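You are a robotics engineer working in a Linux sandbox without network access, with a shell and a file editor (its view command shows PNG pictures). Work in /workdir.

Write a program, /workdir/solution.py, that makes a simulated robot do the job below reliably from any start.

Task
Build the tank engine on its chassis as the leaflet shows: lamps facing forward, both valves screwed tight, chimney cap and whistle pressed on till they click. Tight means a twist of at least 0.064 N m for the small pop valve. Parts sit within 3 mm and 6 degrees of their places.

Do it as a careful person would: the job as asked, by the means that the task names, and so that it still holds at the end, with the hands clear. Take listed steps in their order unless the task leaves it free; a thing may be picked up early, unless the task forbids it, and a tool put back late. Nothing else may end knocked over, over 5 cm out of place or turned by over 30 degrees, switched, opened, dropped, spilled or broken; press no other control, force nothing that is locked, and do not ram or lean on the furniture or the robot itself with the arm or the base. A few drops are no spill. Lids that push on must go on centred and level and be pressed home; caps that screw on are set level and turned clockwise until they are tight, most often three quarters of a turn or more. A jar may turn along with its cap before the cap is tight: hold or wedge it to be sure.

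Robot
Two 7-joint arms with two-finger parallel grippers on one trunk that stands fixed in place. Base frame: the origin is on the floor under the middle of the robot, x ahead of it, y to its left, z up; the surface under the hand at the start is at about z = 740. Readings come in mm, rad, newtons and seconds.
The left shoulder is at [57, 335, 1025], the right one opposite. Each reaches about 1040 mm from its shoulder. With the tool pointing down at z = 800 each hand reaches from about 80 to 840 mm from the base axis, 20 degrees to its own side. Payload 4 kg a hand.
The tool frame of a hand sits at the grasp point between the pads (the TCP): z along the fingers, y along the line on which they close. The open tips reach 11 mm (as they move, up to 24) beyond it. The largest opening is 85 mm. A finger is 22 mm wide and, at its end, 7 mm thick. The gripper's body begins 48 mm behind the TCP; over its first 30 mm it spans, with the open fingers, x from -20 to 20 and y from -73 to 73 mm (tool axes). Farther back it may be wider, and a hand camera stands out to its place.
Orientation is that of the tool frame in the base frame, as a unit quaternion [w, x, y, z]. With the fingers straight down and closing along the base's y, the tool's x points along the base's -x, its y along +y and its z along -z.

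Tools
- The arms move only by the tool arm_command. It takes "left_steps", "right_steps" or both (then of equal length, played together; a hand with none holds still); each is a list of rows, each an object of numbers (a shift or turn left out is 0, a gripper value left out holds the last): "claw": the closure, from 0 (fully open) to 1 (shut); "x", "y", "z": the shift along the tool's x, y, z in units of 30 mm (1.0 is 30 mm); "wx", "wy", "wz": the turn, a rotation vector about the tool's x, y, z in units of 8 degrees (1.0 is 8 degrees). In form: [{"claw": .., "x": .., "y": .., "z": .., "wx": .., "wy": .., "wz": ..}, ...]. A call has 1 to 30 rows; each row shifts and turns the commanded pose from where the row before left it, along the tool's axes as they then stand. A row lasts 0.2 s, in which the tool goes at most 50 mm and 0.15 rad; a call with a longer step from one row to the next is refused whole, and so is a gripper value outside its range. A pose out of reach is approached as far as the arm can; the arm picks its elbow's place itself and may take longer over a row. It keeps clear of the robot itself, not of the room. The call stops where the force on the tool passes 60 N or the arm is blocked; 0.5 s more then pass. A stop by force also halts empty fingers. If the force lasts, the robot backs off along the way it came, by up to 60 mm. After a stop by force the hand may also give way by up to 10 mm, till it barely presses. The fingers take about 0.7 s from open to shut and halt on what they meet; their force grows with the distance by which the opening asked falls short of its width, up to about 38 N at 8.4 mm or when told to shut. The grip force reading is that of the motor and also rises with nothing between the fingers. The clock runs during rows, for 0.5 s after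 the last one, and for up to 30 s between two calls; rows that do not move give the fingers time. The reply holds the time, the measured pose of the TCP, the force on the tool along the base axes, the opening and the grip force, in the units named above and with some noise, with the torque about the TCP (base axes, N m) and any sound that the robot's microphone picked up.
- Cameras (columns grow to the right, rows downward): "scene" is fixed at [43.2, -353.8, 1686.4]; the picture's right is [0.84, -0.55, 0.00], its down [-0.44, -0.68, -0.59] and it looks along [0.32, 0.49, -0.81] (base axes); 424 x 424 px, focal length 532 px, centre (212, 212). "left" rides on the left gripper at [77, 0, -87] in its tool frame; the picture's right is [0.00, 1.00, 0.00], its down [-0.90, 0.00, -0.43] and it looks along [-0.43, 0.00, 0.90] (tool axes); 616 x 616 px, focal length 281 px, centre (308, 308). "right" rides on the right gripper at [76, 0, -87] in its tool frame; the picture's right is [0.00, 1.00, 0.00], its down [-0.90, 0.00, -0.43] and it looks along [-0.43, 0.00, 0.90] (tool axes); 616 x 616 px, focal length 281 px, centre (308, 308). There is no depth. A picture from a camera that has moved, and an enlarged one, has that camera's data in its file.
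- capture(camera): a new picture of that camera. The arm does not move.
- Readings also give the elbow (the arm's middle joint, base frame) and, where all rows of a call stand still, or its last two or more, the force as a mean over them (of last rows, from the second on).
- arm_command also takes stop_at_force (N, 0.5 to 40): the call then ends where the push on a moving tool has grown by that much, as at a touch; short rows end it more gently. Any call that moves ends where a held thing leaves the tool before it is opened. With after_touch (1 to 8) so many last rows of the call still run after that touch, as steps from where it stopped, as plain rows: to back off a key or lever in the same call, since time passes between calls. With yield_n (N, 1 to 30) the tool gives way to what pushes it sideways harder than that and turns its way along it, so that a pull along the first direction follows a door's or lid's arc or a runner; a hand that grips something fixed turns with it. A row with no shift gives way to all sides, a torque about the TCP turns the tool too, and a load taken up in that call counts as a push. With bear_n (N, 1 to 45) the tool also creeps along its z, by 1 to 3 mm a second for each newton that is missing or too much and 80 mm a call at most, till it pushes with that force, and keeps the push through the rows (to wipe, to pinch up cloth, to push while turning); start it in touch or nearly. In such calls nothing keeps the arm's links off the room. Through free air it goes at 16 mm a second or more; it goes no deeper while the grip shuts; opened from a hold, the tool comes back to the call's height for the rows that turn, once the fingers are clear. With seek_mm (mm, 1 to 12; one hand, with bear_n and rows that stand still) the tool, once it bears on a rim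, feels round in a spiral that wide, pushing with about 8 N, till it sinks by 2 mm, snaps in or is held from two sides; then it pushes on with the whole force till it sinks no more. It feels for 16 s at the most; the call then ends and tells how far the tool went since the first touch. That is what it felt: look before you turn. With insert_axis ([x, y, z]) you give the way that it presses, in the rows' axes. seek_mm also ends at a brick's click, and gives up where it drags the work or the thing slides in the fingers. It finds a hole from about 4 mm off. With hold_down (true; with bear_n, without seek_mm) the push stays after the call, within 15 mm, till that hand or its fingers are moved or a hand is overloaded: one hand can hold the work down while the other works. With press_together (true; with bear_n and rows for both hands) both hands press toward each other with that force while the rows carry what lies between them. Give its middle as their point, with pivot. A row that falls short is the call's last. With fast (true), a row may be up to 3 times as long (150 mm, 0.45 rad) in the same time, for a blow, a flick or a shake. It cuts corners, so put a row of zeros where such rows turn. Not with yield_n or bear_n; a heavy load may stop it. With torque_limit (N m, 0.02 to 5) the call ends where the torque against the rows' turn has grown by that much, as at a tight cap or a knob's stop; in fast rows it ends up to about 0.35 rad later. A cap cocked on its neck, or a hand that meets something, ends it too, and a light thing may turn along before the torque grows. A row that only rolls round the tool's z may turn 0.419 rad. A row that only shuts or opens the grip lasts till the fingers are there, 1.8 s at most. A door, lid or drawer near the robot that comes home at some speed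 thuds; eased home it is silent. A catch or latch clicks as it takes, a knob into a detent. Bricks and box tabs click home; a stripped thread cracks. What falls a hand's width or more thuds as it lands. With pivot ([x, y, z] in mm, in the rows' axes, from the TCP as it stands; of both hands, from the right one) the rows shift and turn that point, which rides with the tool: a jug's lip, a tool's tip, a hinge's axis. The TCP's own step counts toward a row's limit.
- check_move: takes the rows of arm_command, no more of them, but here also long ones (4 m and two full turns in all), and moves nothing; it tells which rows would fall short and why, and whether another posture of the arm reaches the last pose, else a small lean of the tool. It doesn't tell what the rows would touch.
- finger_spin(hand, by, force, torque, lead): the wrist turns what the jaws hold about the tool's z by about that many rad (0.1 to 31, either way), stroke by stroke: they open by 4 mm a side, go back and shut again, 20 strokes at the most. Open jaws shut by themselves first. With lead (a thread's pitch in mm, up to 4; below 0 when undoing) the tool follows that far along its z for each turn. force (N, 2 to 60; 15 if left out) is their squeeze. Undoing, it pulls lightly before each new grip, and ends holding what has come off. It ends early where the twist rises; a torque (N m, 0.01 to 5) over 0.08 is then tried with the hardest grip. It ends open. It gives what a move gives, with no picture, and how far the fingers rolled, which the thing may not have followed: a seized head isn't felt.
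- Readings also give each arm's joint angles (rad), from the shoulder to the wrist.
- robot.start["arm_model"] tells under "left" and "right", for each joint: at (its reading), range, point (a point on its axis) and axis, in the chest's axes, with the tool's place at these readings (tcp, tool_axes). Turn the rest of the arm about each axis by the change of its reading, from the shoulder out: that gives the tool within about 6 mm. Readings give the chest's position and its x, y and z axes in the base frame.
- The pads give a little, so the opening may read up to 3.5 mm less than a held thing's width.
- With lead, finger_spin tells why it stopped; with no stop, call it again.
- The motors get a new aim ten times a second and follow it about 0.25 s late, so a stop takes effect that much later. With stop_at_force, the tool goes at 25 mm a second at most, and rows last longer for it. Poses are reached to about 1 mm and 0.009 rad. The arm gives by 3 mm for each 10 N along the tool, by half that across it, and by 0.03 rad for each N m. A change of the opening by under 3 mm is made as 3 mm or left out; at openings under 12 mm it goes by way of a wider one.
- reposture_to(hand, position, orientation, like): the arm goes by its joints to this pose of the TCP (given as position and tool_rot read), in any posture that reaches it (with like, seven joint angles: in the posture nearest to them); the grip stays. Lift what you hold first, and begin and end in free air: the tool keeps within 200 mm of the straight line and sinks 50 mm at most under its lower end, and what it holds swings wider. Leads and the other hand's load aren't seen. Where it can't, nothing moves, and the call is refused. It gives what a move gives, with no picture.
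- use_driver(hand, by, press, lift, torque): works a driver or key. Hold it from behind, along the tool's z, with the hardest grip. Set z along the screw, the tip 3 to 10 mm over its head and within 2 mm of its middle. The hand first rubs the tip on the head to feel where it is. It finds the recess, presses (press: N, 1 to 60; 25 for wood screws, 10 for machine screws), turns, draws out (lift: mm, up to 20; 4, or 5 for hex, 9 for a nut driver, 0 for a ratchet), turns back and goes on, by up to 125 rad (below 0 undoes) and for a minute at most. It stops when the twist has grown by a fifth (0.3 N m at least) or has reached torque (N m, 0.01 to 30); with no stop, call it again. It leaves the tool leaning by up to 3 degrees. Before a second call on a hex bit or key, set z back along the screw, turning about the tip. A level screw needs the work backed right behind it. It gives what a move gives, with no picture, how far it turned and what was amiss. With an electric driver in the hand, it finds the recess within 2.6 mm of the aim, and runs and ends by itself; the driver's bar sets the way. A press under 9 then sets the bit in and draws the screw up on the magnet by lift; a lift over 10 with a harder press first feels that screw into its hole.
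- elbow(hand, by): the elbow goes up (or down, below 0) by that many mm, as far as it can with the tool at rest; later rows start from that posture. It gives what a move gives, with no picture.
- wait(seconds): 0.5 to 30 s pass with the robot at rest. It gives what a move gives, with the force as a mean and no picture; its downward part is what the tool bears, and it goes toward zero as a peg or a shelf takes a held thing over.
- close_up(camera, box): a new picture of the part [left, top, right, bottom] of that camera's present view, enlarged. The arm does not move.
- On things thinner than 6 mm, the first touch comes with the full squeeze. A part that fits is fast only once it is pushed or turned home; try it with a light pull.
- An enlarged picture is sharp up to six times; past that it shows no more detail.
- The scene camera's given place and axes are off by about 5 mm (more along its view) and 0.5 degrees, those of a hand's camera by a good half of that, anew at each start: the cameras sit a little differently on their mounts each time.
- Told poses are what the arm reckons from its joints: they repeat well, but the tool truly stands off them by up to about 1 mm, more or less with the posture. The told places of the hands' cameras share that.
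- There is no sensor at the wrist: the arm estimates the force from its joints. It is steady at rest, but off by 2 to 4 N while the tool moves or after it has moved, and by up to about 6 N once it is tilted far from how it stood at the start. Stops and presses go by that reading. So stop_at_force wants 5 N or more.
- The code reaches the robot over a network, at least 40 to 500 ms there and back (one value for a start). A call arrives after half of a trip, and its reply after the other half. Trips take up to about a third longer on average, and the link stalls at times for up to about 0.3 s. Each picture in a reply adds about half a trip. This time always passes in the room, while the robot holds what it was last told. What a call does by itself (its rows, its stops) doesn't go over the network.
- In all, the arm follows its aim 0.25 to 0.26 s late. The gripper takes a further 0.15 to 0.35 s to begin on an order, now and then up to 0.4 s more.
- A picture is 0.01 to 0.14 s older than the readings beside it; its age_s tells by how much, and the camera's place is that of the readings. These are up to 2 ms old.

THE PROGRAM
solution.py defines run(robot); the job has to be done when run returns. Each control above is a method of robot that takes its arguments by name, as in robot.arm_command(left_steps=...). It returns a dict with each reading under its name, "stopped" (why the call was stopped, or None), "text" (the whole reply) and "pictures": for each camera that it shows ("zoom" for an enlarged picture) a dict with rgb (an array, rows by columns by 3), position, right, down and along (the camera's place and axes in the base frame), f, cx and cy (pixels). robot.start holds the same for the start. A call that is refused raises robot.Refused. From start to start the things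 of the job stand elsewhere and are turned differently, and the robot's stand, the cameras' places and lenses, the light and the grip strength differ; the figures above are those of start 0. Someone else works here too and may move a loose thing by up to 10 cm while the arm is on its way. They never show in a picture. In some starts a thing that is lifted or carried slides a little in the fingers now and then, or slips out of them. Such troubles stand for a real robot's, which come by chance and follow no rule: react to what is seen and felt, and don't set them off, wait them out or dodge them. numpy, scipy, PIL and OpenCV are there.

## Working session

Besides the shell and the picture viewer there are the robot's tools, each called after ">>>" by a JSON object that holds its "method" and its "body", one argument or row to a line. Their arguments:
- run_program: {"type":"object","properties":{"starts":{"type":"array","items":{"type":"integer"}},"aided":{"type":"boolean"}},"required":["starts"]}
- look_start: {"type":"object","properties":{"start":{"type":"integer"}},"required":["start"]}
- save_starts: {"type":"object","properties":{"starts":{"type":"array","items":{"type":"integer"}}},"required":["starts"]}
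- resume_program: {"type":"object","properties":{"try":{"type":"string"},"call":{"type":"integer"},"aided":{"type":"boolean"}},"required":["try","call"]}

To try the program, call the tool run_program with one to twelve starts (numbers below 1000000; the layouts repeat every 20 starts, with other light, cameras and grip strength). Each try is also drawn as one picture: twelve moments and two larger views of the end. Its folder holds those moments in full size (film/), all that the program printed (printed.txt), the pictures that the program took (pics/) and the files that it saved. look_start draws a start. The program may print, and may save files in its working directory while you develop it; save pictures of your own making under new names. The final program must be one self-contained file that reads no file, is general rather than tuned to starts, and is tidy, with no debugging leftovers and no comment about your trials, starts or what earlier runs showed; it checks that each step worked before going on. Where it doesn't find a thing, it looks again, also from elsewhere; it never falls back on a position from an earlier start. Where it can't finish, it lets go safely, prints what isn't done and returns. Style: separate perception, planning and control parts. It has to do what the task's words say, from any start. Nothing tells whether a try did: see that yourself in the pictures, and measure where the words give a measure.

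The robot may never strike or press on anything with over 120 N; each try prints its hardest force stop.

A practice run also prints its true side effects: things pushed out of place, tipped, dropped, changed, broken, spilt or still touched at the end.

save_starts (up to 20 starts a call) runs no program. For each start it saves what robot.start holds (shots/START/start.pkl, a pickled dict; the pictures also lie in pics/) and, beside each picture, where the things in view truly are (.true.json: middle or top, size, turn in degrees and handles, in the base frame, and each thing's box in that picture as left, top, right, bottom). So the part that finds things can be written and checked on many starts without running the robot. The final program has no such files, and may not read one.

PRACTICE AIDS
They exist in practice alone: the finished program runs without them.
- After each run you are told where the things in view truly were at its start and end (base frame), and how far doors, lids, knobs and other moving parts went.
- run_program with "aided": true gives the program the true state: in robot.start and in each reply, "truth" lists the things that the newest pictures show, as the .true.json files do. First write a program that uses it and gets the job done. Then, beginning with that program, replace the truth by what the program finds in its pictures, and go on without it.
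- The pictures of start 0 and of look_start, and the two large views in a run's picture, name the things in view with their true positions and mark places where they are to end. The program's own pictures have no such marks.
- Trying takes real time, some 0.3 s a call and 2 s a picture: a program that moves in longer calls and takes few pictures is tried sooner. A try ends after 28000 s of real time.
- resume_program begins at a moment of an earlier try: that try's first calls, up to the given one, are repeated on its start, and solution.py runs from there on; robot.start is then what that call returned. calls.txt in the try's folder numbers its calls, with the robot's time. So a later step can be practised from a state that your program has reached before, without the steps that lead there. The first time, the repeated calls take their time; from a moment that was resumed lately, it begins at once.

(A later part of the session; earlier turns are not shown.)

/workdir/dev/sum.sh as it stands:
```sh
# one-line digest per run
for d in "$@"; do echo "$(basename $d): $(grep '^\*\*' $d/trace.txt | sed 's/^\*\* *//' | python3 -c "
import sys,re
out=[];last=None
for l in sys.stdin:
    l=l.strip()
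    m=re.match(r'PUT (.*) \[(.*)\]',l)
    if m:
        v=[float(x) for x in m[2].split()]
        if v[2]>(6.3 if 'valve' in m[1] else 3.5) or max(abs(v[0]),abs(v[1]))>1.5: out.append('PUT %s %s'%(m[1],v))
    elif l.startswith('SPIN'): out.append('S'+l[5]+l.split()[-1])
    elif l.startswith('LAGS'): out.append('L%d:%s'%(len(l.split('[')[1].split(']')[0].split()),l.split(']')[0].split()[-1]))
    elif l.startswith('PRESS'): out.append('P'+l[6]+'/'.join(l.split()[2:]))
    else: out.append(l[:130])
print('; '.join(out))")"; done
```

>>> {"method": "run_program", "body": {
  "starts": [75,77,90,81,82,83,86,89,94,60,93,99]
}}

```text
start 75: the program ran to its end; ended at 1384 s after 725 calls; force stops 0; side effects: none; picture: runs/042_start75/film.png
truly, at the start (base frame, mm): engine chassis middle [415.0, 200.0, 789.0], turned -90.0 degrees; side tank middle [368.0, 500.0, 772.0], turned -90.0 degrees; filler lid middle [314.0, 530.0, 755.0], turned -90.0 degrees; small sandbox middle [512.0, 76.0, 759.0], turned -102.0 degrees; engine headlamp middle [330.0, -58.0, 758.0], turned 8.0 degrees; side tank middle [428.0, 500.0, 772.0], turned -90.0 degrees; filler lid middle [484.0, 416.0, 755.0], turned 40.0 degrees; small sandbox middle [365.0, -100.0, 759.0], turned -90.0 degrees; engine headlamp middle [467.0, -36.0, 758.0], turned 21.0 degrees; smokebox middle [520.0, -54.0, 792.0], turned -90.0 degrees; engine boiler middle [555.0, 206.0, 795.0], turned -90.0 degrees; chimney middle [510.0, 19.0, 767.0], turned -98.0 degrees; brass dome cover middle [588.0, -78.0, 763.0], turned -98.0 degrees; coal bunker middle [570.0, 525.0, 774.0], turned 0.0 degrees; coal load middle [492.0, 512.0, 758.0], turned 0.0 degrees; engine cab middle [571.0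, 378.0, 793.0], turned 0.0 degrees
truly, at the end (base frame, mm): engine chassis middle [415.0, 200.0, 789.0], turned -90.0 degrees; side tank middle [373.0, 200.0, 845.0], turned -90.0 degrees; filler lid middle [373.0, 155.0, 868.0], turned -130.0 degrees; small sandbox middle [459.0, 84.0, 832.0], turned -91.0 degrees; engine headlamp middle [457.0, 39.0, 831.0], turned -90.0 degrees; side tank middle [457.0, 200.0, 845.0], turned -90.0 degrees; filler lid middle [457.0, 156.0, 868.0], turned 16.0 degrees; small sandbox middle [372.0, 84.0, 832.0], turned 90.0 degrees; engine headlamp middle [373.0, 38.0, 831.0], turned -89.0 degrees; smokebox middle [415.0, 74.0, 865.0], turned -90.0 degrees; engine boiler middle [415.0, 180.0, 868.0], turned -90.0 degrees; chimney middle [416.0, 74.0, 916.0], turned -103.0 degrees; brass dome cover middle [415.0, 154.0, 910.0], turned -65.0 degrees; coal bunker middle [416.0, 345.0, 847.0], turned -90.0 degrees; coal load middle [416.0, 345.0, 874.0], turned -90.0 degrees; engine cab middle [416.0, 293.0, 866.0], turned 90.0 degrees
#724 The engine is built.

start 77: the program ran to its end; ended at 1237 s after 760 calls; force stops 0; side effects: none; picture: runs/042_start77/film.png
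truly, at the start (base frame, mm): engine chassis middle [515.0, 200.0, 789.0], turned -90.0 degrees; side tank middle [468.0, 500.0, 772.0], turned -90.0 degrees; filler lid middle [414.0, 530.0, 755.0], turned -90.0 degrees; small sandbox middle [540.0, -72.0, 759.0], turned 142.0 degrees; engine headlamp middle [417.0, 129.0, 758.0], turned -70.0 degrees; side tank middle [528.0, 500.0, 772.0], turned -90.0 degrees; filler lid middle [416.0, 437.0, 755.0], turned -1.0 degrees; small sandbox middle [412.0, 19.0, 759.0], turned 19.0 degrees; smokebox middle [626.0, -18.0, 792.0], turned -5.0 degrees; engine boiler middle [655.0, 206.0, 795.0], turned -90.0 degrees; chimney middle [631.0, -85.0, 767.0], turned -32.0 degrees; brass dome cover middle [493.0, -105.0, 763.0], turned 20.0 degrees; coal bunker middle [670.0, 525.0, 774.0], turned 0.0 degrees; coal load middle [592.0, 512.0, 758.0], turned 0.0 degrees; engine cab middle [671.0, 378.0, 793.0], turned 0.0 degrees; cab roof middle [735.0, -129.0, 761.0], turned -44.0 degrees
truly, at the end (base frame, mm): engine chassis middle [515.0, 200.0, 789.0], turned -90.0 degrees; side tank middle [557.0, 200.0, 845.0], turned -90.0 degrees; filler lid middle [558.0, 156.0, 868.0], turned -112.0 degrees; small sandbox middle [559.0, 84.0, 832.0], turned -90.0 degrees; engine headlamp middle [474.0, 38.0, 831.0], turned -90.0 degrees; side tank middle [473.0, 201.0, 845.0], turned -90.0 degrees; filler lid middle [474.0, 156.0, 868.0], turned -11.0 degrees; small sandbox middle [471.0, 85.0, 832.0], turned -90.0 degrees; engine headlamp middle [557.0, 39.0, 831.0], turned -91.0 degrees; smokebox middle [516.0, 75.0, 865.0], turned -90.0 degrees; engine boiler middle [515.0, 181.0, 868.0], turned -90.0 degrees; chimney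 middle [516.0, 75.0, 916.0], turned -8.0 degrees; brass dome cover middle [514.0, 155.0, 910.0], turned 46.0 degrees; coal bunker middle [515.0, 345.0, 847.0], turned -90.0 degrees; coal load middle [515.0, 345.0, 874.0], turned -90.0 degrees; engine cab middle [515.0, 293.0, 866.0], turned 90.0 degrees
#760 The engine is built.

start 90: the program ran to its end; ended at 1338 s after 767 calls; force stops 0; side effects: none; picture: runs/042_start90/film.png
truly, at the start (base frame, mm): engine chassis middle [365.0, 100.0, 789.0], turned -90.0 degrees; side tank middle [318.0, 400.0, 772.0], turned -90.0 degrees; filler lid middle [370.0, 308.0, 755.0], turned 94.0 degrees; small sandbox middle [477.0, -17.0, 759.0], turned -113.0 degrees; engine headlamp middle [264.0, -128.0, 758.0], turned -90.0 degrees; side tank middle [378.0, 400.0, 772.0], turned -90.0 degrees; filler lid middle [322.0, 311.0, 755.0], turned 93.0 degrees; small sandbox middle [314.0, -185.0, 759.0], turned -148.0 degrees; engine headlamp middle [478.0, -127.0, 758.0], turned -146.0 degrees; smokebox middle [484.0, -186.0, 792.0], turned -16.0 degrees; engine boiler middle [505.0, 106.0, 795.0], turned -90.0 degrees; chimney middle [538.0, -176.0, 767.0], turned 7.0 degrees; brass dome cover middle [375.0, -205.0, 763.0], turned -90.0 degrees; coal bunker middle [520.0, 425.0, 774.0], turned 0.0 degrees; coal load middle [442.0, 412.0, 758.0], turned 0.0 degrees; engine cab middle [534.0, 294.0, 793.0], turned -112.0 degrees
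truly, at the end (base frame, mm): engine chassis middle [365.0, 100.0, 789.0], turned -90.0 degrees; side tank middle [323.0, 99.0, 845.0], turned -90.0 degrees; filler lid middle [323.0, 55.0, 868.0], turned 176.0 degrees; small sandbox middle [321.0, -16.0, 832.0], turned 90.0 degrees; engine headlamp middle [323.0, -62.0, 831.0], turned -90.0 degrees; side tank middle [407.0, 100.0, 845.0], turned -90.0 degrees; filler lid middle [406.0, 56.0, 868.0], turned 7.0 degrees; small sandbox middle [409.0, -16.0, 832.0], turned 90.0 degrees; engine headlamp middle [407.0, -62.0, 831.0], turned -90.0 degrees; smokebox middle [365.0, -26.0, 865.0], turned -90.0 degrees; engine boiler middle [365.0, 80.0, 868.0], turned -90.0 degrees; chimney middle [365.0, -26.0, 916.0], turned 41.0 degrees; brass dome cover middle [365.0, 55.0, 910.0], turned -77.0 degrees; coal bunker middle [365.0, 245.0, 847.0], turned 90.0 degrees; coal load middle [366.0, 244.0, 874.0], turned 90.0 degrees; engine cab middle [365.0, 193.0, 866.0], turned -90.0 degrees
#269 front valve: the fingers did not close on the valve
#581 whistle: the right arm cannot take the planned grip
#767 The engine is built.

start 81: the program ran to its end; ended at 1556 s after 901 calls; force stops 0; side effects: none; picture: runs/042_start81/film.png
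truly, at the start (base frame, mm): engine chassis middle [465.0, 200.0, 789.0], turned -90.0 degrees; side tank middle [418.0, 500.0, 772.0], turned -90.0 degrees; filler lid middle [364.0, 530.0, 755.0], turned -90.0 degrees; small sandbox middle [450.0, -60.0, 759.0], turned -87.0 degrees; engine headlamp middle [380.0, 96.0, 758.0], turned 128.0 degrees; side tank middle [478.0, 500.0, 772.0], turned -90.0 degrees; filler lid middle [375.0, 451.0, 755.0], turned -137.0 degrees; small sandbox middle [415.0, -100.0, 759.0], turned -90.0 degrees; engine headlamp middle [371.0, 42.0, 758.0], turned -47.0 degrees; smokebox middle [579.0, -58.0, 792.0], turned 100.0 degrees; engine boiler middle [605.0, 206.0, 795.0], turned -90.0 degrees; chimney middle [473.0, -16.0, 767.0], turned -27.0 degrees; brass dome cover middle [564.0, 8.0, 763.0], turned -48.0 degrees; coal bunker middle [620.0, 525.0, 774.0], turned 0.0 degrees; coal load middle [524.0, 504.0, 758.0], turned -1.0 degrees; engine cab middle [621.0, 378.0, 793.0], turned 0.0 degrees
truly, at the end (base frame, mm): engine chassis middle [465.0, 200.0, 789.0], turned -90.0 degrees; side tank middle [508.0, 200.0, 845.0], turned -90.0 degrees; filler lid middle [507.0, 156.0, 868.0], turned 127.0 degrees; small sandbox middle [510.0, 84.0, 832.0], turned -90.0 degrees; engine headlamp middle [508.0, 38.0, 831.0], turned -89.0 degrees; side tank middle [424.0, 200.0, 845.0], turned -90.0 degrees; filler lid middle [424.0, 156.0, 868.0], turned 173.0 degrees; small sandbox middle [422.0, 85.0, 832.0], turned 90.0 degrees; engine headlamp middle [424.0, 38.0, 831.0], turned -89.0 degrees; smokebox middle [466.0, 75.0, 865.0], turned -90.0 degrees; engine boiler middle [465.0, 181.0, 868.0], turned -90.0 degrees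; chimney middle [466.0, 75.0, 916.0], turned -14.0 degrees; brass dome cover middle [465.0, 156.0, 910.0], turned -68.0 degrees; coal bunker middle [466.0, 345.0, 847.0], turned -90.0 degrees; coal load middle [466.0, 345.0, 874.0], turned 90.0 degrees; engine cab middle [466.0, 293.0, 866.0], turned 90.0 degrees
#92 left side tank: the side tank slipped out of the fingers
#180 right side tank: the left hand met something on its way down
#901 The engine is built.

start 82: the program ran to its end; ended at 1276 s after 750 calls; force stops 0; side effects: none; picture: runs/042_start82/film.png
truly, at the start (base frame, mm): engine chassis middle [365.0, 200.0, 789.0], turned -90.0 degrees; side tank middle [318.0, 500.0, 772.0], turned -90.0 degrees; filler lid middle [270.0, 525.0, 755.0], turned -128.0 degrees; small sandbox middle [279.0, -38.0, 759.0], turned -168.0 degrees; engine headlamp middle [261.0, 6.0, 758.0], turned 10.0 degrees; side tank middle [409.0, 418.0, 772.0], turned -4.0 degrees; filler lid middle [277.0, 482.0, 755.0], turned 75.0 degrees; small sandbox middle [336.0, -114.0, 759.0], turned -101.0 degrees; engine headlamp middle [392.0, -101.0, 758.0], turned -95.0 degrees; smokebox middle [398.0, -36.0, 792.0], turned -117.0 degrees; engine boiler middle [505.0, 206.0, 795.0], turned -90.0 degrees; chimney middle [263.0, 88.0, 767.0], turned 130.0 degrees; brass dome cover middle [539.0, -122.0, 763.0], turned 146.0 degrees; coal bunker middle [529.0, 517.0, 774.0], turned -154.0 degrees; coal load middle [442.0, 512.0, 758.0], turned 0.0 degrees; engine cab middle [521.0, 378.0, 793.0], turned 0.0 degrees
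truly, at the end (base frame, mm): engine chassis middle [365.0, 200.0, 789.0], turned -90.0 degrees; side tank middle [407.0, 200.0, 845.0], turned -90.0 degrees; filler lid middle [406.0, 156.0, 868.0], turned -167.0 degrees; small sandbox middle [409.0, 84.0, 832.0], turned -90.0 degrees; engine headlamp middle [323.0, 38.0, 831.0], turned -90.0 degrees; side tank middle [323.0, 200.0, 845.0], turned -90.0 degrees; filler lid middle [323.0, 155.0, 868.0], turned 60.0 degrees; small sandbox middle [321.0, 84.0, 832.0], turned 90.0 degrees; engine headlamp middle [407.0, 38.0, 831.0], turned -90.0 degrees; smokebox middle [365.0, 74.0, 865.0], turned -90.0 degrees; engine boiler middle [365.0, 181.0, 868.0], turned -90.0 degrees; chimney middle [365.0, 74.0, 916.0], turned 52.0 degrees; brass dome cover middle [365.0, 155.0, 910.0], turned 143.0 degrees; coal bunker middle [365.0, 345.0, 847.0], turned -90.0 degrees; coal load middle [365.0, 344.0, 874.0], turned -90.0 degrees; engine cab middle [365.0, 293.0, 866.0], turned 90.0 degrees
#84 left side tank: the side tank is not where it was
#249 front valve: the fingers did not close on the valve
#270 front valve: the valve lies otherwise than it seemed
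#750 The engine is built.

start 83: the program ran to its end; ended at 1234 s after 717 calls; force stops 0; side effects: none; picture: runs/042_start83/film.png
truly, at the start (base frame, mm): engine chassis middle [465.0, 250.0, 789.0], turned -90.0 degrees; side tank middle [418.0, 550.0, 772.0], turned -90.0 degrees; filler lid middle [549.0, 497.0, 755.0], turned -135.0 degrees; small sandbox middle [376.0, 169.0, 759.0], turned -63.0 degrees; engine headlamp middle [558.0, 45.0, 758.0], turned -23.0 degrees; side tank middle [478.0, 550.0, 772.0], turned -90.0 degrees; filler lid middle [360.0, 484.0, 755.0], turned -148.0 degrees; small sandbox middle [414.0, 26.0, 759.0], turned 124.0 degrees; engine headlamp middle [628.0, -4.0, 758.0], turned 27.0 degrees; smokebox middle [570.0, -4.0, 792.0], turned -90.0 degrees; engine boiler middle [612.0, 256.0, 795.0], turned -69.0 degrees; chimney middle [412.0, -25.0, 767.0], turned 170.0 degrees; brass dome cover middle [508.0, -51.0, 763.0], turned -26.0 degrees; coal bunker middle [620.0, 575.0, 774.0], turned 0.0 degrees; coal load middle [545.0, 580.0, 758.0], turned 167.0 degrees; engine cab middle [621.0, 428.0, 793.0], turned 0.0 degrees
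truly, at the end (base frame, mm): engine chassis middle [465.0, 250.0, 789.0], turned -90.0 degrees; side tank middle [424.0, 250.0, 845.0], turned -90.0 degrees; filler lid middle [507.0, 205.0, 868.0], turned -105.0 degrees; small sandbox middle [421.0, 135.0, 832.0], turned -90.0 degrees; engine headlamp middle [507.0, 88.0, 831.0], turned -90.0 degrees; side tank middle [507.0, 250.0, 845.0], turned -90.0 degrees; filler lid middle [424.0, 206.0, 868.0], turned -166.0 degrees; small sandbox middle [509.0, 134.0, 832.0], turned -90.0 degrees; engine headlamp middle [423.0, 89.0, 831.0], turned -89.0 degrees; smokebox middle [465.0, 125.0, 865.0], turned -90.0 degrees; engine boiler middle [465.0, 231.0, 868.0], turned -90.0 degrees; chimney middle [465.0, 125.0, 916.0], turned -168.0 degrees; brass dome cover middle [466.0, 205.0, 910.0], turned -8.0 degrees; coal bunker middle [466.0, 395.0, 847.0], turned -90.0 degrees; coal load middle [466.0, 395.0, 874.0], turned 90.0 degrees; engine cab middle [466.0, 343.0, 866.0], turned -90.0 degrees
#717 The engine is built.

start 86: the program ran to its end; ended at 1290 s after 715 calls; force stops 0; side effects: none; picture: runs/042_start86/film.png
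truly, at the start (base frame, mm): engine chassis middle [415.0, 150.0, 789.0], turned -90.0 degrees; side tank middle [368.0, 450.0, 772.0], turned -90.0 degrees; small sandbox middle [324.0, -17.0, 759.0], turned 40.0 degrees; engine headlamp middle [335.0, -66.0, 758.0], turned 56.0 degrees; side tank middle [428.0, 450.0, 772.0], turned -90.0 degrees; filler lid middle [326.0, 383.0, 755.0], turned 38.0 degrees; small sandbox middle [463.0, -148.0, 759.0], turned 81.0 degrees; engine headlamp middle [522.0, -14.0, 758.0], turned -72.0 degrees; smokebox middle [520.0, -104.0, 792.0], turned -90.0 degrees; engine boiler middle [562.0, 169.0, 795.0], turned 66.0 degrees; chimney middle [462.0, -94.0, 767.0], turned 0.0 degrees; brass dome cover middle [377.0, -123.0, 763.0], turned 76.0 degrees; coal bunker middle [570.0, 475.0, 774.0], turned 0.0 degrees; coal load middle [496.0, 433.0, 758.0], turned 161.0 degrees; engine cab middle [571.0, 328.0, 793.0], turned 0.0 degrees; cab roof middle [625.0, -211.0, 762.0], turned 77.0 degrees
truly, at the end (base frame, mm): engine chassis middle [415.0, 150.0, 789.0], turned -90.0 degrees; side tank middle [374.0, 150.0, 845.0], turned -90.0 degrees; filler lid middle [457.0, 106.0, 868.0], turned -113.0 degrees; small sandbox middle [371.0, 35.0, 832.0], turned 90.0 degrees; engine headlamp middle [374.0, -12.0, 831.0], turned -90.0 degrees; side tank middle [457.0, 150.0, 845.0], turned -90.0 degrees; filler lid middle [374.0, 106.0, 868.0], turned -124.0 degrees; small sandbox middle [459.0, 34.0, 832.0], turned 90.0 degrees; engine headlamp middle [458.0, -12.0, 831.0], turned -90.0 degrees; smokebox middle [415.0, 24.0, 865.0], turned -90.0 degrees; engine boiler middle [415.0, 131.0, 868.0], turned -90.0 degrees;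 chimney middle [415.0, 24.0, 916.0], turned 6.0 degrees; brass dome cover middle [415.0, 106.0, 910.0], turned 66.0 degrees; coal bunker middle [415.0, 295.0, 847.0], turned -90.0 degrees; coal load middle [415.0, 294.0, 874.0], turned 90.0 degrees; engine cab middle [415.0, 244.0, 866.0], turned 90.0 degrees
#602 right lamp: the lamp lies otherwise than it seemed
#715 The engine is built.

start 89: the program ran to its end; ended at 1432 s after 745 calls; force stops 0; side effects: none; picture: runs/042_start89/film.png
truly, at the start (base frame, mm): engine chassis middle [515.0, 250.0, 789.0], turned -90.0 degrees; side tank middle [468.0, 550.0, 772.0], turned -90.0 degrees; filler lid middle [485.0, 458.0, 755.0], turned -90.0 degrees; small sandbox middle [467.0, 29.0, 759.0], turned -11.0 degrees; engine headlamp middle [622.0, 53.0, 758.0], turned -13.0 degrees; side tank middle [528.0, 550.0, 772.0], turned -90.0 degrees; filler lid middle [414.0, 525.0, 755.0], turned -90.0 degrees; small sandbox middle [428.0, 185.0, 759.0], turned -87.0 degrees; engine headlamp middle [517.0, -9.0, 758.0], turned 91.0 degrees; smokebox middle [605.0, 0.0, 792.0], turned 114.0 degrees; engine boiler middle [655.0, 256.0, 795.0], turned -90.0 degrees; chimney middle [468.0, -45.0, 767.0], turned -34.0 degrees; brass dome cover middle [525.0, -55.0, 763.0], turned -90.0 degrees; coal bunker middle [670.0, 575.0, 774.0], turned 0.0 degrees; coal load middle [590.0, 547.0, 758.0], turned -12.0 degrees; engine cab middle [690.0, 433.0, 793.0], turned 114.0 degrees
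truly, at the end (base frame, mm): engine chassis middle [515.0, 250.0, 789.0], turned -90.0 degrees; side tank middle [474.0, 250.0, 845.0], turned -90.0 degrees; filler lid middle [474.0, 205.0, 868.0], turned 25.0 degrees; small sandbox middle [560.0, 134.0, 832.0], turned 90.0 degrees; engine headlamp middle [473.0, 89.0, 831.0], turned -90.0 degrees; side tank middle [557.0, 250.0, 845.0], turned -90.0 degrees; filler lid middle [557.0, 206.0, 868.0], turned -113.0 degrees; small sandbox middle [471.0, 134.0, 832.0], turned -90.0 degrees; engine headlamp middle [557.0, 88.0, 831.0], turned -90.0 degrees; smokebox middle [515.0, 125.0, 865.0], turned -90.0 degrees; engine boiler middle [515.0, 231.0, 868.0], turned -90.0 degrees; chimney middle [515.0, 125.0, 916.0], turned -7.0 degrees; brass dome cover middle [515.0, 205.0, 910.0], turned -49.0 degrees; coal bunker middle [516.0, 395.0, 847.0], turned -90.0 degrees; coal load middle [516.0, 395.0, 874.0], turned -91.0 degrees; engine cab middle [515.0, 343.0, 866.0], turned 90.0 degrees
#90 left side tank: the side tank is not where it was
#745 The engine is built.

start 94: the program ran to its end; ended at 1301 s after 719 calls; force stops 0; side effects: none; picture: runs/042_start94/film.png
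truly, at the start (base frame, mm): engine chassis middle [515.0, 200.0, 789.0], turned -90.0 degrees; side tank middle [468.0, 500.0, 772.0], turned -90.0 degrees; filler lid middle [414.0, 530.0, 755.0], turned -90.0 degrees; small sandbox middle [411.0, -62.0, 759.0], turned 109.0 degrees; engine headlamp middle [455.0, -80.0, 758.0], turned -168.0 degrees; side tank middle [528.0, 500.0, 772.0], turned -90.0 degrees; filler lid middle [428.0, 485.0, 755.0], turned -57.0 degrees; small sandbox middle [464.0, -119.0, 759.0], turned -177.0 degrees; engine headlamp middle [430.0, 12.0, 758.0], turned -120.0 degrees; smokebox middle [589.0, -73.0, 792.0], turned -29.0 degrees; engine boiler middle [630.0, 225.0, 795.0], turned -98.0 degrees; chimney middle [422.0, -124.0, 767.0], turned -154.0 degrees; brass dome cover middle [412.0, 140.0, 763.0], turned -51.0 degrees; coal bunker middle [670.0, 525.0, 774.0], turned 0.0 degrees; coal load middle [590.0, 457.0, 758.0], turned 24.0 degrees; engine cab middle [671.0, 378.0, 793.0], turned 0.0 degrees
truly, at the end (base frame, mm): engine chassis middle [515.0, 200.0, 789.0], turned -90.0 degrees; side tank middle [558.0, 200.0, 845.0], turned -90.0 degrees; small sandbox middle [560.0, 84.0, 832.0], turned 90.0 degrees; engine headlamp middle [473.0, 39.0, 831.0], turned -90.0 degrees; side tank middle [473.0, 200.0, 845.0], turned -90.0 degrees; filler lid middle [473.0, 156.0, 868.0], turned -78.0 degrees; small sandbox middle [472.0, 84.0, 832.0], turned -90.0 degrees; engine headlamp middle [557.0, 38.0, 831.0], turned -90.0 degrees; smokebox middle [516.0, 75.0, 865.0], turned -90.0 degrees; engine boiler middle [515.0, 180.0, 868.0], turned -90.0 degrees; chimney middle [516.0, 75.0, 916.0], turned -145.0 degrees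; brass dome cover middle [515.0, 155.0, 910.0], turned 72.0 degrees; coal bunker middle [516.0, 345.0, 847.0], turned -90.0 degrees; coal load middle [516.0, 345.0, 874.0], turned 90.0 degrees; engine cab middle [516.0, 293.0, 866.0], turned 90.0 degrees; cab roof middle [516.0, 293.0, 917.0], turned -90.0 degrees
#719 The engine is built.

start 60: the program ran to its end; ended at 1481 s after 825 calls; force stops 0; side effects: none; picture: runs/042_start60/film.png
truly, at the start (base frame, mm): engine chassis middle [382.0, 237.0, 789.0], turned -92.0 degrees; side tank middle [318.0, 500.0, 772.0], turned -90.0 degrees; filler lid middle [281.0, 507.0, 755.0], turned 27.0 degrees; small sandbox middle [451.0, -75.0, 759.0], turned -178.0 degrees; engine headlamp middle [283.0, -10.0, 758.0], turned -73.0 degrees; side tank middle [378.0, 500.0, 772.0], turned -90.0 degrees; filler lid middle [261.0, 438.0, 755.0], turned -39.0 degrees; small sandbox middle [427.0, -2.0, 759.0], turned 169.0 degrees; engine headlamp middle [277.0, 148.0, 758.0], turned -118.0 degrees; smokebox middle [269.0, 65.0, 792.0], turned 84.0 degrees; engine boiler middle [505.0, 206.0, 795.0], turned -90.0 degrees; chimney middle [320.0, -12.0, 767.0], turned -54.0 degrees; brass dome cover middle [540.0, -31.0, 763.0], turned 34.0 degrees; coal bunker middle [520.0, 525.0, 774.0], turned 0.0 degrees; coal load middle [442.0, 512.0, 758.0], turned 0.0 degrees; engine cab middle [521.0, 378.0, 793.0], turned 0.0 degrees
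truly, at the end (base frame, mm): engine chassis middle [382.0, 237.0, 789.0], turned -92.0 degrees; side tank middle [424.0, 236.0, 845.0], turned -92.0 degrees; filler lid middle [423.0, 192.0, 868.0], turned -7.0 degrees; small sandbox middle [422.0, 120.0, 832.0], turned 87.0 degrees; engine headlamp middle [418.0, 74.0, 831.0], turned -93.0 degrees; side tank middle [341.0, 239.0, 845.0], turned -92.0 degrees; filler lid middle [339.0, 195.0, 868.0], turned -110.0 degrees; small sandbox middle [334.0, 123.0, 832.0], turned 88.0 degrees; engine headlamp middle [335.0, 77.0, 831.0], turned -92.0 degrees; smokebox middle [378.0, 112.0, 865.0], turned -92.0 degrees; engine boiler middle [381.0, 218.0, 868.0], turned -92.0 degrees; chimney middle [378.0, 111.0, 916.0], turned 17.0 degrees; brass dome cover middle [380.0, 193.0, 910.0], turned 51.0 degrees; coal bunker middle [387.0, 382.0, 847.0], turned -92.0 degrees; coal load middle [388.0, 381.0, 874.0], turned -92.0 degrees; engine cab middle [386.0, 330.0, 866.0], turned 88.0 degrees
#244 front valve: the valve is not where it was
#268 front valve: the fingers did not close on the valve
#508 coal: the coal slipped out of the fingers
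#617 whistle: the whistle slipped out of the fingers
#824 The engine is built.

start 93: the program ran to its end; ended at 1294 s after 692 calls; force stops 0; side effects: none; picture: runs/042_start93/film.png
truly, at the start (base frame, mm): engine chassis middle [465.0, 150.0, 789.0], turned -90.0 degrees; side tank middle [418.0, 450.0, 772.0], turned -90.0 degrees; filler lid middle [364.0, 480.0, 755.0], turned -90.0 degrees; small sandbox middle [528.0, -160.0, 759.0], turned 82.0 degrees; engine headlamp middle [450.0, -127.0, 758.0], turned -12.0 degrees; side tank middle [478.0, 450.0, 772.0], turned -90.0 degrees; filler lid middle [364.0, 425.0, 755.0], turned -90.0 degrees; small sandbox middle [575.0, -19.0, 759.0], turned -33.0 degrees; engine headlamp middle [377.0, -40.0, 758.0], turned 147.0 degrees; smokebox middle [392.0, -105.0, 792.0], turned -68.0 degrees; engine boiler middle [605.0, 156.0, 795.0], turned -90.0 degrees; chimney middle [488.0, -118.0, 767.0], turned -2.0 degrees; brass dome cover middle [364.0, -172.0, 763.0], turned 32.0 degrees; coal bunker middle [620.0, 475.0, 774.0], turned 0.0 degrees; coal load middle [542.0, 462.0, 758.0], turned 0.0 degrees; engine cab middle [621.0, 328.0, 793.0], turned 0.0 degrees
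truly, at the end (base frame, mm): engine chassis middle [465.0, 150.0, 789.0], turned -90.0 degrees; side tank middle [423.0, 150.0, 845.0], turned -90.0 degrees; small sandbox middle [510.0, 34.0, 832.0], turned -90.0 degrees; engine headlamp middle [423.0, -12.0, 831.0], turned -90.0 degrees; side tank middle [507.0, 150.0, 845.0], turned -90.0 degrees; filler lid middle [423.0, 106.0, 868.0], turned -87.0 degrees; small sandbox middle [421.0, 34.0, 832.0], turned 91.0 degrees; engine headlamp middle [507.0, -11.0, 831.0], turned -90.0 degrees; smokebox middle [465.0, 25.0, 865.0], turned -90.0 degrees; engine boiler middle [465.0, 131.0, 868.0], turned -90.0 degrees; chimney middle [465.0, 25.0, 916.0], turned -1.0 degrees; brass dome cover middle [464.0, 106.0, 910.0], turned 65.0 degrees; coal bunker middle [466.0, 295.0, 847.0], turned -90.0 degrees; coal load middle [466.0, 295.0, 874.0], turned -90.0 degrees; engine cab middle [465.0, 243.0, 866.0], turned 90.0 degrees; cab roof middle [466.0, 244.0, 917.0], turned -90.0 degrees
#692 The engine is built.

start 99: the program ran to its end; ended at 1600 s after 937 calls; force stops 0; side effects: none; picture: runs/042_start99/film.png
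truly, at the start (base frame, mm): engine chassis middle [465.0, 200.0, 789.0], turned -90.0 degrees; side tank middle [422.0, 517.0, 772.0], turned -92.0 degrees; filler lid middle [364.0, 530.0, 755.0], turned -90.0 degrees; small sandbox middle [561.0, -108.0, 759.0], turned -131.0 degrees; engine headlamp middle [366.0, 157.0, 758.0], turned 2.0 degrees; side tank middle [478.0, 500.0, 772.0], turned -90.0 degrees; filler lid middle [375.0, 427.0, 755.0], turned -125.0 degrees; small sandbox middle [415.0, -100.0, 759.0], turned -90.0 degrees; engine headlamp middle [599.0, -93.0, 758.0], turned 89.0 degrees; smokebox middle [526.0, -45.0, 792.0], turned 81.0 degrees; engine boiler middle [605.0, 206.0, 795.0], turned -90.0 degrees; chimney middle [372.0, 68.0, 767.0], turned 153.0 degrees; brass dome cover middle [400.0, -26.0, 763.0], turned 27.0 degrees; coal bunker middle [620.0, 525.0, 774.0], turned 0.0 degrees; coal load middle [534.0, 453.0, 758.0], turned -176.0 degrees; engine cab middle [636.0, 365.0, 793.0], turned -14.0 degrees
truly, at the end (base frame, mm): engine chassis middle [465.0, 200.0, 789.0], turned -90.0 degrees; side tank middle [423.0, 200.0, 845.0], turned -90.0 degrees; filler lid middle [506.0, 156.0, 868.0], turned -120.0 degrees; small sandbox middle [509.0, 84.0, 832.0], turned 90.0 degrees; engine headlamp middle [424.0, 38.0, 831.0], turned -91.0 degrees; side tank middle [507.0, 200.0, 845.0], turned -90.0 degrees; filler lid middle [423.0, 155.0, 868.0], turned -125.0 degrees; small sandbox middle [422.0, 84.0, 832.0], turned 90.0 degrees; engine headlamp middle [507.0, 38.0, 831.0], turned -90.0 degrees; smokebox middle [466.0, 74.0, 865.0], turned -90.0 degrees; engine boiler middle [465.0, 181.0, 868.0], turned -90.0 degrees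; chimney middle [466.0, 74.0, 916.0], turned -118.0 degrees; brass dome cover middle [466.0, 155.0, 910.0], turned 62.0 degrees; coal bunker middle [466.0, 345.0, 847.0], turned -90.0 degrees; coal load middle [466.0, 345.0, 874.0], turned 90.0 degrees; engine cab middle [466.0, 293.0, 866.0], turned -90.0 degrees
#267 rear valve: the valve slipped out of the fingers
#937 The engine is built.
```

```bash
cd /workdir; bash dev/sum.sh runs/042_start{75,77,90,81,82,83,86,89,94,60,93,99}; cat dev/endpics.py; python dev/endpics.py runs/042_start{75,77,90,81,82,83,86,89,94,60,93,99}
```

```text
042_start75: find[1] views [11, 22] of 21 NOT ['chimney', 'lamp'] leads [('chimney', '[510 19 767]', 0.73), ('lamp', '[469 -36 760]', 0.72), ('; SF2.4; ST0.6; L5:5.7; SF1.8; ST0.8; L3:7.6; PT1/1.1; PT1/1.1; The engine is built.
042_start77: find[1] views [11, 22] of 21 NOT ['cab', 'chimney cap'] leads [('chimney cap', '[370 65 747]', 0.7), ('chimney cap', '[369 65 744]; SF1.9; ST0.4; L4:4.2; SF2.8; ST0.6; L4:6.2; PT1/0.8; PT1/1.2; The engine is built.
042_start90: find[1] views [11, 22] of 21 NOT ['chimney cap', 'lamp'] leads [('chimney cap', '[247 -2 755]', 0.73), ('lamp', '[476 -128 761]', ; SF2.3; ST1.3; L4:4.; front valve: the fingers did not close on the valve; SF2.7; ST1.3; L4:5.2; PT1/0.8; whistle: the right arm cannot take the planned grip; PT1/1.2; The engine is built.
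042_start81: left side tank: the side tank slipped out of the fingers; find[2] views [25, 27] of 2 NOT ['side tank'] leads [('side tank', '[514 353 780]', 0.52), ('side tank', '[518 338 783]', 0.52), (; right side tank: the left hand met something on its way down; SF2.7; ST0.8; L6:2.7; SF2.4; ST1.1; L4:4.7; PT1/0.9; PT1/1.1; The engine is built.
042_start82: left side tank: the side tank is not where it was; SF2.4; ST1.2; L3:3.; front valve: the fingers did not close on the valve; front valve: the valve lies otherwise than it seemed; SF2.6; ST1.6; L4:4.7; PT1/0.9; PT1/1.1; The engine is built.
042_start83: ST4.6; SF1.7; ST0.6; L4:3.6; SF2.5; ST0.7; L2:2.6; PT1/0.9; PT1/0.6; The engine is built.
042_start86: find[1] views [11, 22] of 21 NOT ['cab'] leads [('cab', '[636 314 794]', 0.42)] 32s; SF2.8; ST1.4; L5:5.4; SF2.7; ST1.8; L5:4.9; PT1/1.2; PT1/1.1; right lamp: the lamp lies otherwise than it seemed; The engine is built.
042_start89: left side tank: the side tank is not where it was; SF1.9; ST0.5; L4:4.4; SF2.1; ST0.8; L4:3.7; PT1/1.0; PUT whistle [0.5, 0.8, 6.2]; PT1/1.4; The engine is built.
042_start94: SF2.2; ST0.5; L5:5.; SF1.6; ST0.7; L4:3.1; PT1/0.1; PT1/1.5; The engine is built.
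042_start60: PUT rear valve [0.3, -0.6, 7.7]; SF1.2; ST0.3; L4:4.9; front valve: the valve is not where it was; front valve: the fingers did not close on the valve; SF2.2; ST0.6; L4:3.5; PT1/0.2; coal: the coal slipped out of the fingers; whistle: the whistle slipped out of the fingers; PT1/0.9; The engine is built.
042_start93: SF2.2; ST0.6; L5:3.9; SF2.6; ST1.2; L4:4.2; PT1/0.9; PT1/1.2; The engine is built.
042_start99: find[1] views [11, 22] of 21 NOT ['chimney cap', 'lamp'] leads [('lamp', '[369 157 761]', 0.74), ('chimney cap', '[388 -211 752]',; find[3] views [26, 28] of 1 NOT ['chimney cap'] leads [('chimney cap', '[388 -211 748]', 0.54), ('chimney cap', '[388 -211 749]', ; find[4] views [29, 40] of 1 NOT ['chimney cap'] leads [('chimney cap', '[388 -214 750]', np.float64(0.56)), ('chimney cap', '[387 ; rear valve: the valve slipped out of the fingers; SF2.2; ST0.3; L4:3.4; PUT front valve [0.3, -0.3, 9.3]; SF2.8; ST0.8; L4:5.8; PT1/0.4; PT1/0.9; The engine is built.
exec(open('/workdir/dev/tr.py').read())
ims=[]
for name in sys.argv[1:]:
    d=sorted(glob.glob('/workdir/runs/%s'%name))[0]
    fs=sorted(glob.glob(d+'/pics/*.png'),key=lambda f:int(os.path.basename(f).split('_')[0]))[-6:]
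    row=[cv2.resize(load(fs[i])['rgb'][::-1,::-1,:3].copy(),(330,330),interpolation=cv2.INTER_AREA) for i in (0,4)]
    im=np.hstack(row); cv2.putText(im,name,(5,16),0,.55,(255,0,255),2); ims.append(im)
while len(ims)%2: ims.append(ims[0]*0)
cv2.imwrite('/workdir/view/a.png',np.vstack([np.hstack(ims[i:i+2]) for i in range(0,len(ims),2)])[...,::-1])Traceback (most recent call last):
  File "/workdir/dev/endpics.py", line 4, in <module>
    d=sorted(glob.glob('/workdir/runs/%s'%name))[0]
      ~~~~~~~~~~~~~~~~~~~~~~~~~~~~~~~~~~~~~~~~~~^^^
IndexError: list index out of range
```

```bash
cd /workdir && python dev/endpics.py 042_start{75,77,90,81,82,83,86,89,94,60,93,99}
```

```text
(no output)
```

View /workdir/view/a.png

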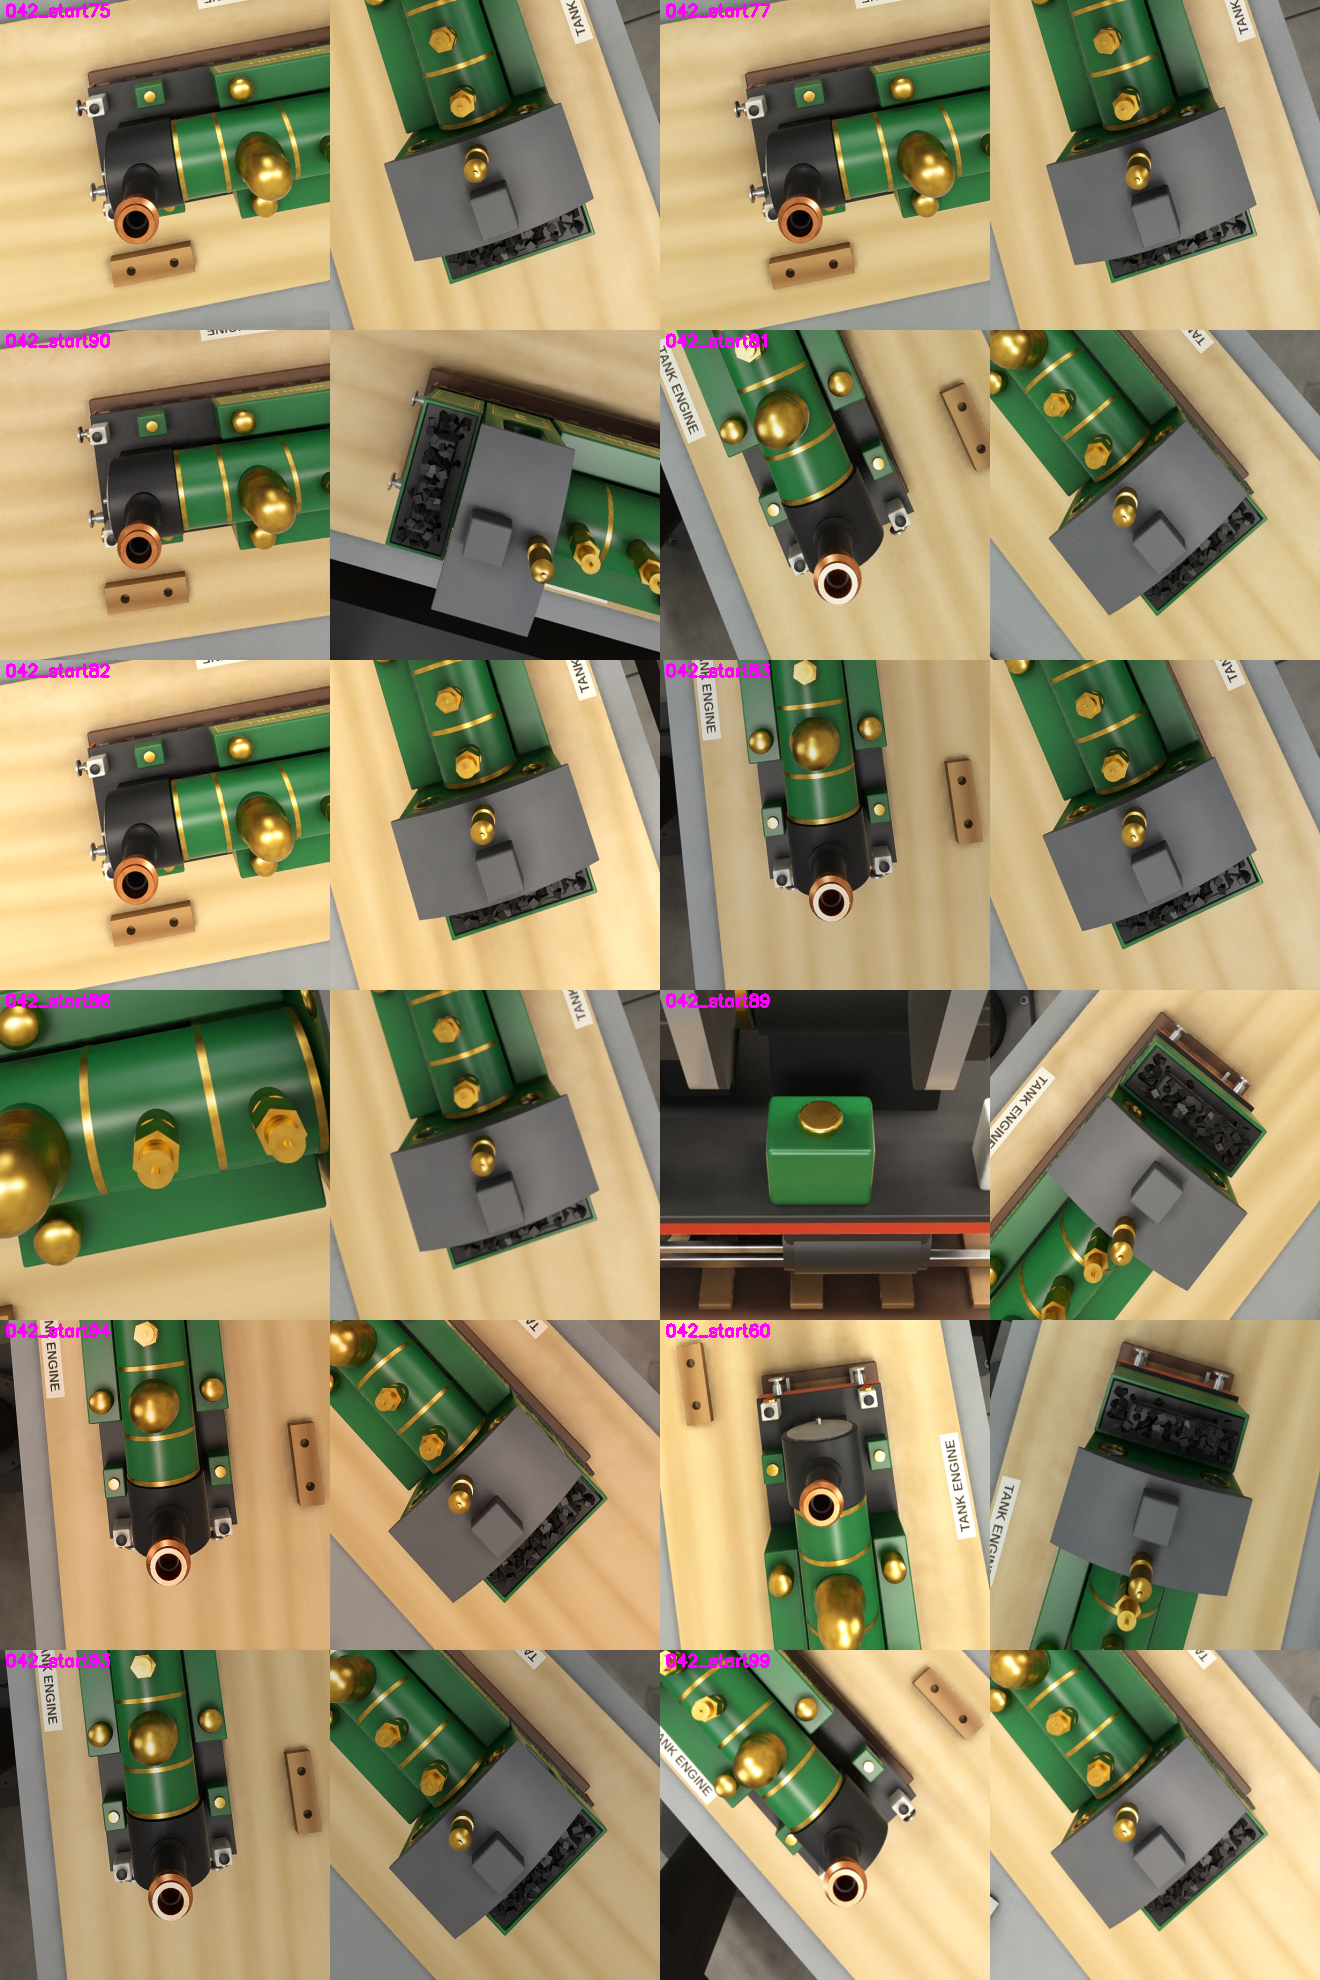

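```bash
cd /workdir && for s in 90 82 60; do echo "=== $s"; grep -n -B14 -A6 "did not close" runs/042_start$s/trace.txt | cut -c1-210; done; grep -l "did not close on the valve" runs/0{28,36,38,40,41}_*/trace.txt
```

```text
=== 90
310-   #256 arm_ r n18  t504 [339.0 -556.8 1076.0] F [-1 1 0] q[-0.1 0.1 0.7 1.6 -0.1 1.4 -0.5] g 24.0 0.0  
311-   #260 arm_ l n20  t510 [277.6 -93.4 840.3] F [-0 1 1] q[1.0 1.0 -0.6 1.2 0.7 1.6 0.1] g 24.3 0.1  
312-   #261 arm_ l n4 stop=8.0 t511 [277.1 -93.8 822.5] F [0 1 1] q g 24.3 0.0  
313-  fine valve s0.89 g0.86 m1.32
314-  read valve [282.9 -70.2 756.0] yaw -100 tilt 90 s0.89 g0.86 m1.32 
315-  fit[103] confirm valve [56] at [282.9 -70.2 755.9] d [-0.0 0.0 -0.1] [-0.1 0.0 0.0] sup 0.87 n646 
316-   #263 arm_ l n1  t512 [277.8 -93.8 822.6] F [-0 2 0] q g 24.3 0.0  
317-   #264 arm_ l n8 stop=8.0 t515 [277.5 -94.0 791.3] F [0 2 1] q g 24.3 0.0  
318-   #265 arm_ l n2 stop=8.0 t516 [278.5 -93.1 784.2] F [0 1 1] q g 24.3 0.1  
319-   #266 arm_ l n2 stop=8.0 t517 [278.7 -93.9 779.1] F [-1 2 1] q g 24.3 0.1  
320-  fine valve s0.91 g0.87 m1.34
321-  fit[104] confirm valve [57] at [282.9 -70.2 756.1] d [-0.0 -0.0 0.0] [-0.0 0.0 0.0] sup 0.89 n296 
322-   #268 arm_ l n1  t519 [278.3 -95.9 782.9] F [0 1 5] q g 9.9 16.3  
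323-   #269 arm_ l n1  t521 [278.0 -96.1 782.5] F [-0 2 -0] q g 24.0 0.1  
324:** front valve: the fingers did not close on the valve
325-   #271 arm_ l n4  t523 [279.1 -93.7 884.6] F [-0 1 -1] q g 24.0 0.0  
326-   #272 arm_ l n8  t525 [282.6 76.1 964.4] F [1 1 -1] q[-0.6 0.2 -1.4 2.2 -0.1 0.7 1.0] g 85.2 0.1  
327-   #275 arm_ l n17  t530 [137.2 -165.0 966.1] F [-1 2 0] q[1.5 0.7 -0.1 1.3 0.4 1.5 -2.2] g 85.2 0.1  
328-   #278 arm_ l n22  t536 [386.7 35.5 966.3] F [-1 0 1] q[-0.2 0.7 -1.1 1.6 0.2 1.1 1.4] g 85.2 0.1  
329-  fit[106] measure smokebox [58, 60] at [364.6 -24.4 822.7] d [0.5 1.7 0.6] [0.8 -0.3 0.1] sup 0.71 n445 
330-  pres astray smokebox 1.16
=== 82
364-  plan valve left cost 40 w 16.2 take[7 p4.0 yaw 172 lean 15] leave[6 p4.0 yaw 90 lean 15] tip [2.8 -0.0 9.0] to [498 170 756] 3.0s
365-   #240 arm_ l n12  t462 [465.4 131.4 870.2] F [-0 0 -1] q[0.1 0.8 -0.5 1.5 0.3 1.3 -0.5] g 24.2 0.0  
366-   #241 arm_ l n10 stop=8.0 t464 [465.3 131.9 820.9] F [-0 0 -2] q g 24.2 0.1  
367-  fine valve s0.89 g0.94 m1.36
368-  read valve [469.6 131.6 756.0] yaw 172 tilt 90 s0.89 g0.94 m1.36 
369-  fit[172] confirm valve [53] at [469.6 131.6 756.0] d [-0.0 0.0 -0.0] [0.0 0.0 -0.0] sup 0.86 n326 
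370-   #243 arm_ l n1  t466 [466.8 131.8 821.3] F [-1 2 -2] q g 24.2 0.1  
371-   #244 arm_ l n8 stop=8.0 t468 [466.3 131.8 790.0] F [-0 2 0] q g 24.2 0.1  
372-   #245 arm_ l n2 stop=8.0 t469 [467.1 132.6 782.4] F [-1 1 -1] q g 24.2 0.0  
373-   #246 arm_ l n2 stop=8.0 t470 [467.0 131.4 777.5] F [-1 1 -0] q g 24.2 0.0  
374-  fine valve s0.86 g0.89 m1.30
375-  fit[173] confirm valve [54] at [469.6 131.8 756.2] d [0.1 -0.0 0.1] [0.0 0.1 0.0] sup 0.84 n342 
376-   #248 arm_ l n1  t472 [469.3 131.2 782.6] F [-1 3 8] q g 9.4 9.8  
377-   #249 arm_ l n1  t474 [470.5 130.9 784.1] F [-1 1 -1] q g 24.2 0.0  
378:** front valve: the fingers did not close on the valve
379-   #251 arm_ l n4  t476 [467.7 130.8 867.1] F [0 2 -0] q g 24.2 0.1  
380-   #252 arm_ l n11  t479 [408.9 290.9 965.5] F [-2 1 -1] q[-1.2 0.5 -1.4 2.0 0.2 0.9 1.1] g 85.0 0.0  
381-   #255 arm_ l n14  t484 [306.9 62.1 965.0] F [0 2 -1] q[0.7 0.3 -0.6 2.0 0.6 1.1 -2.0] g 85.0 0.1  
382-   #258 arm_ l n19  t489 [353.2 654.2 1080.4] F [-0 2 -0] q[-0.4 0.3 0.6 1.4 -0.2 1.5 -1.9] g 85.0 0.0  
383-   #260 arm_ r n17  t493 [500.1 -22.2 964.2] F [2 -1 0] q[0.2 0.6 -0.2 1.4 -0.3 1.1 1.5] g 85.0 0.0  
384-  fit[175] measure valve [55] at [365.0 242.8 898.3] d [0.6 0.1 2.3] [-0.1 0.3 -2.5] sup 0.76 n222 
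=== 60
355-  plan valve right cost 74 w 16.2 take[13 p4.0 yaw -92 lean 30] leave[31 p4.0 yaw -167 lean 60] tip [-1.3 -0.0 11.7] to [382 240 917] 1.1s
356-   #256 arm_ l n19  t497 [354.2 654.2 1079.4] F [-2 -0 0] q[-0.3 0.4 0.9 1.4 -0.3 1.5 -1.8] g 85.1 0.1  
357-   #260 arm_ r n16  t502 [477.9 -25.0 821.9] F [-0 0 2] q[0.6 1.1 -0.5 1.1 0.7 1.6 0.4] g 23.9 0.0  
358-  fine valve s0.89 g0.89 m1.34
359-  read valve [478.3 -47.7 756.0] yaw 88 tilt 90 s0.89 g0.89 m1.34 
360-  fit[151] confirm valve [56] at [478.4 -47.7 756.0] d [0.0 -0.0 -0.0] [0.0 -0.0 0.0] sup 0.88 n324 
361-   #262 arm_ r n1  t504 [479.7 -23.8 822.3] F [-2 0 2] q g 23.9 0.0  
362-   #263 arm_ r n8 stop=8.0 t506 [480.1 -25.0 792.3] F [-2 -0 2] q g 23.9 0.1  
363-   #264 arm_ r n2 stop=8.0 t507 [479.5 -24.1 784.1] F [-2 -0 2] q g 23.9 0.2  
364-   #265 arm_ r n2 stop=8.0 t508 [480.5 -24.6 778.6] F [-1 0 1] q g 23.9 0.1  
365-  fine valve s0.91 g0.72 m1.27
366-  fit[152] confirm valve [57] at [478.4 -47.8 756.1] d [0.0 0.1 0.0] [0.0 -0.0 -0.0] sup 0.89 n292 
367-   #267 arm_ r n1  t510 [480.7 -21.9 783.7] F [-1 3 6] q g 7.9 6.3  
368-   #268 arm_ r n1  t512 [480.4 -21.6 784.6] F [-1 1 -1] q g 23.9 0.1  
369:** front valve: the fingers did not close on the valve
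370-   #270 arm_ r n4  t514 [480.5 -25.0 878.2] F [1 -1 -0] q g 23.9 0.0  
371-   #271 arm_ r n20  t518 [384.7 99.3 964.1] F [-0 1 -1] q[1.1 0.7 0.0 1.1 0.3 1.5 -2.1] g 85.1 0.1  
372-   #274 arm_ r n9  t522 [319.1 -50.3 965.8] F [1 4 -2] q[0.9 0.1 -0.2 2.1 0.5 0.8 -1.3] g 85.1 0.1  
373-   #277 arm_ r n14  t526 [525.0 -188.1 966.1] F [-2 2 -3] q[-0.5 0.7 -1.0 1.5 0.2 1.2 1.4] g 85.1 0.1  
374-find[3] views [58, 60] of 0 NOT [] leads [] 1s
375-== [8] front valve  call 278
runs/038_start64/trace.txt
runs/038_start70/trace.txt
```

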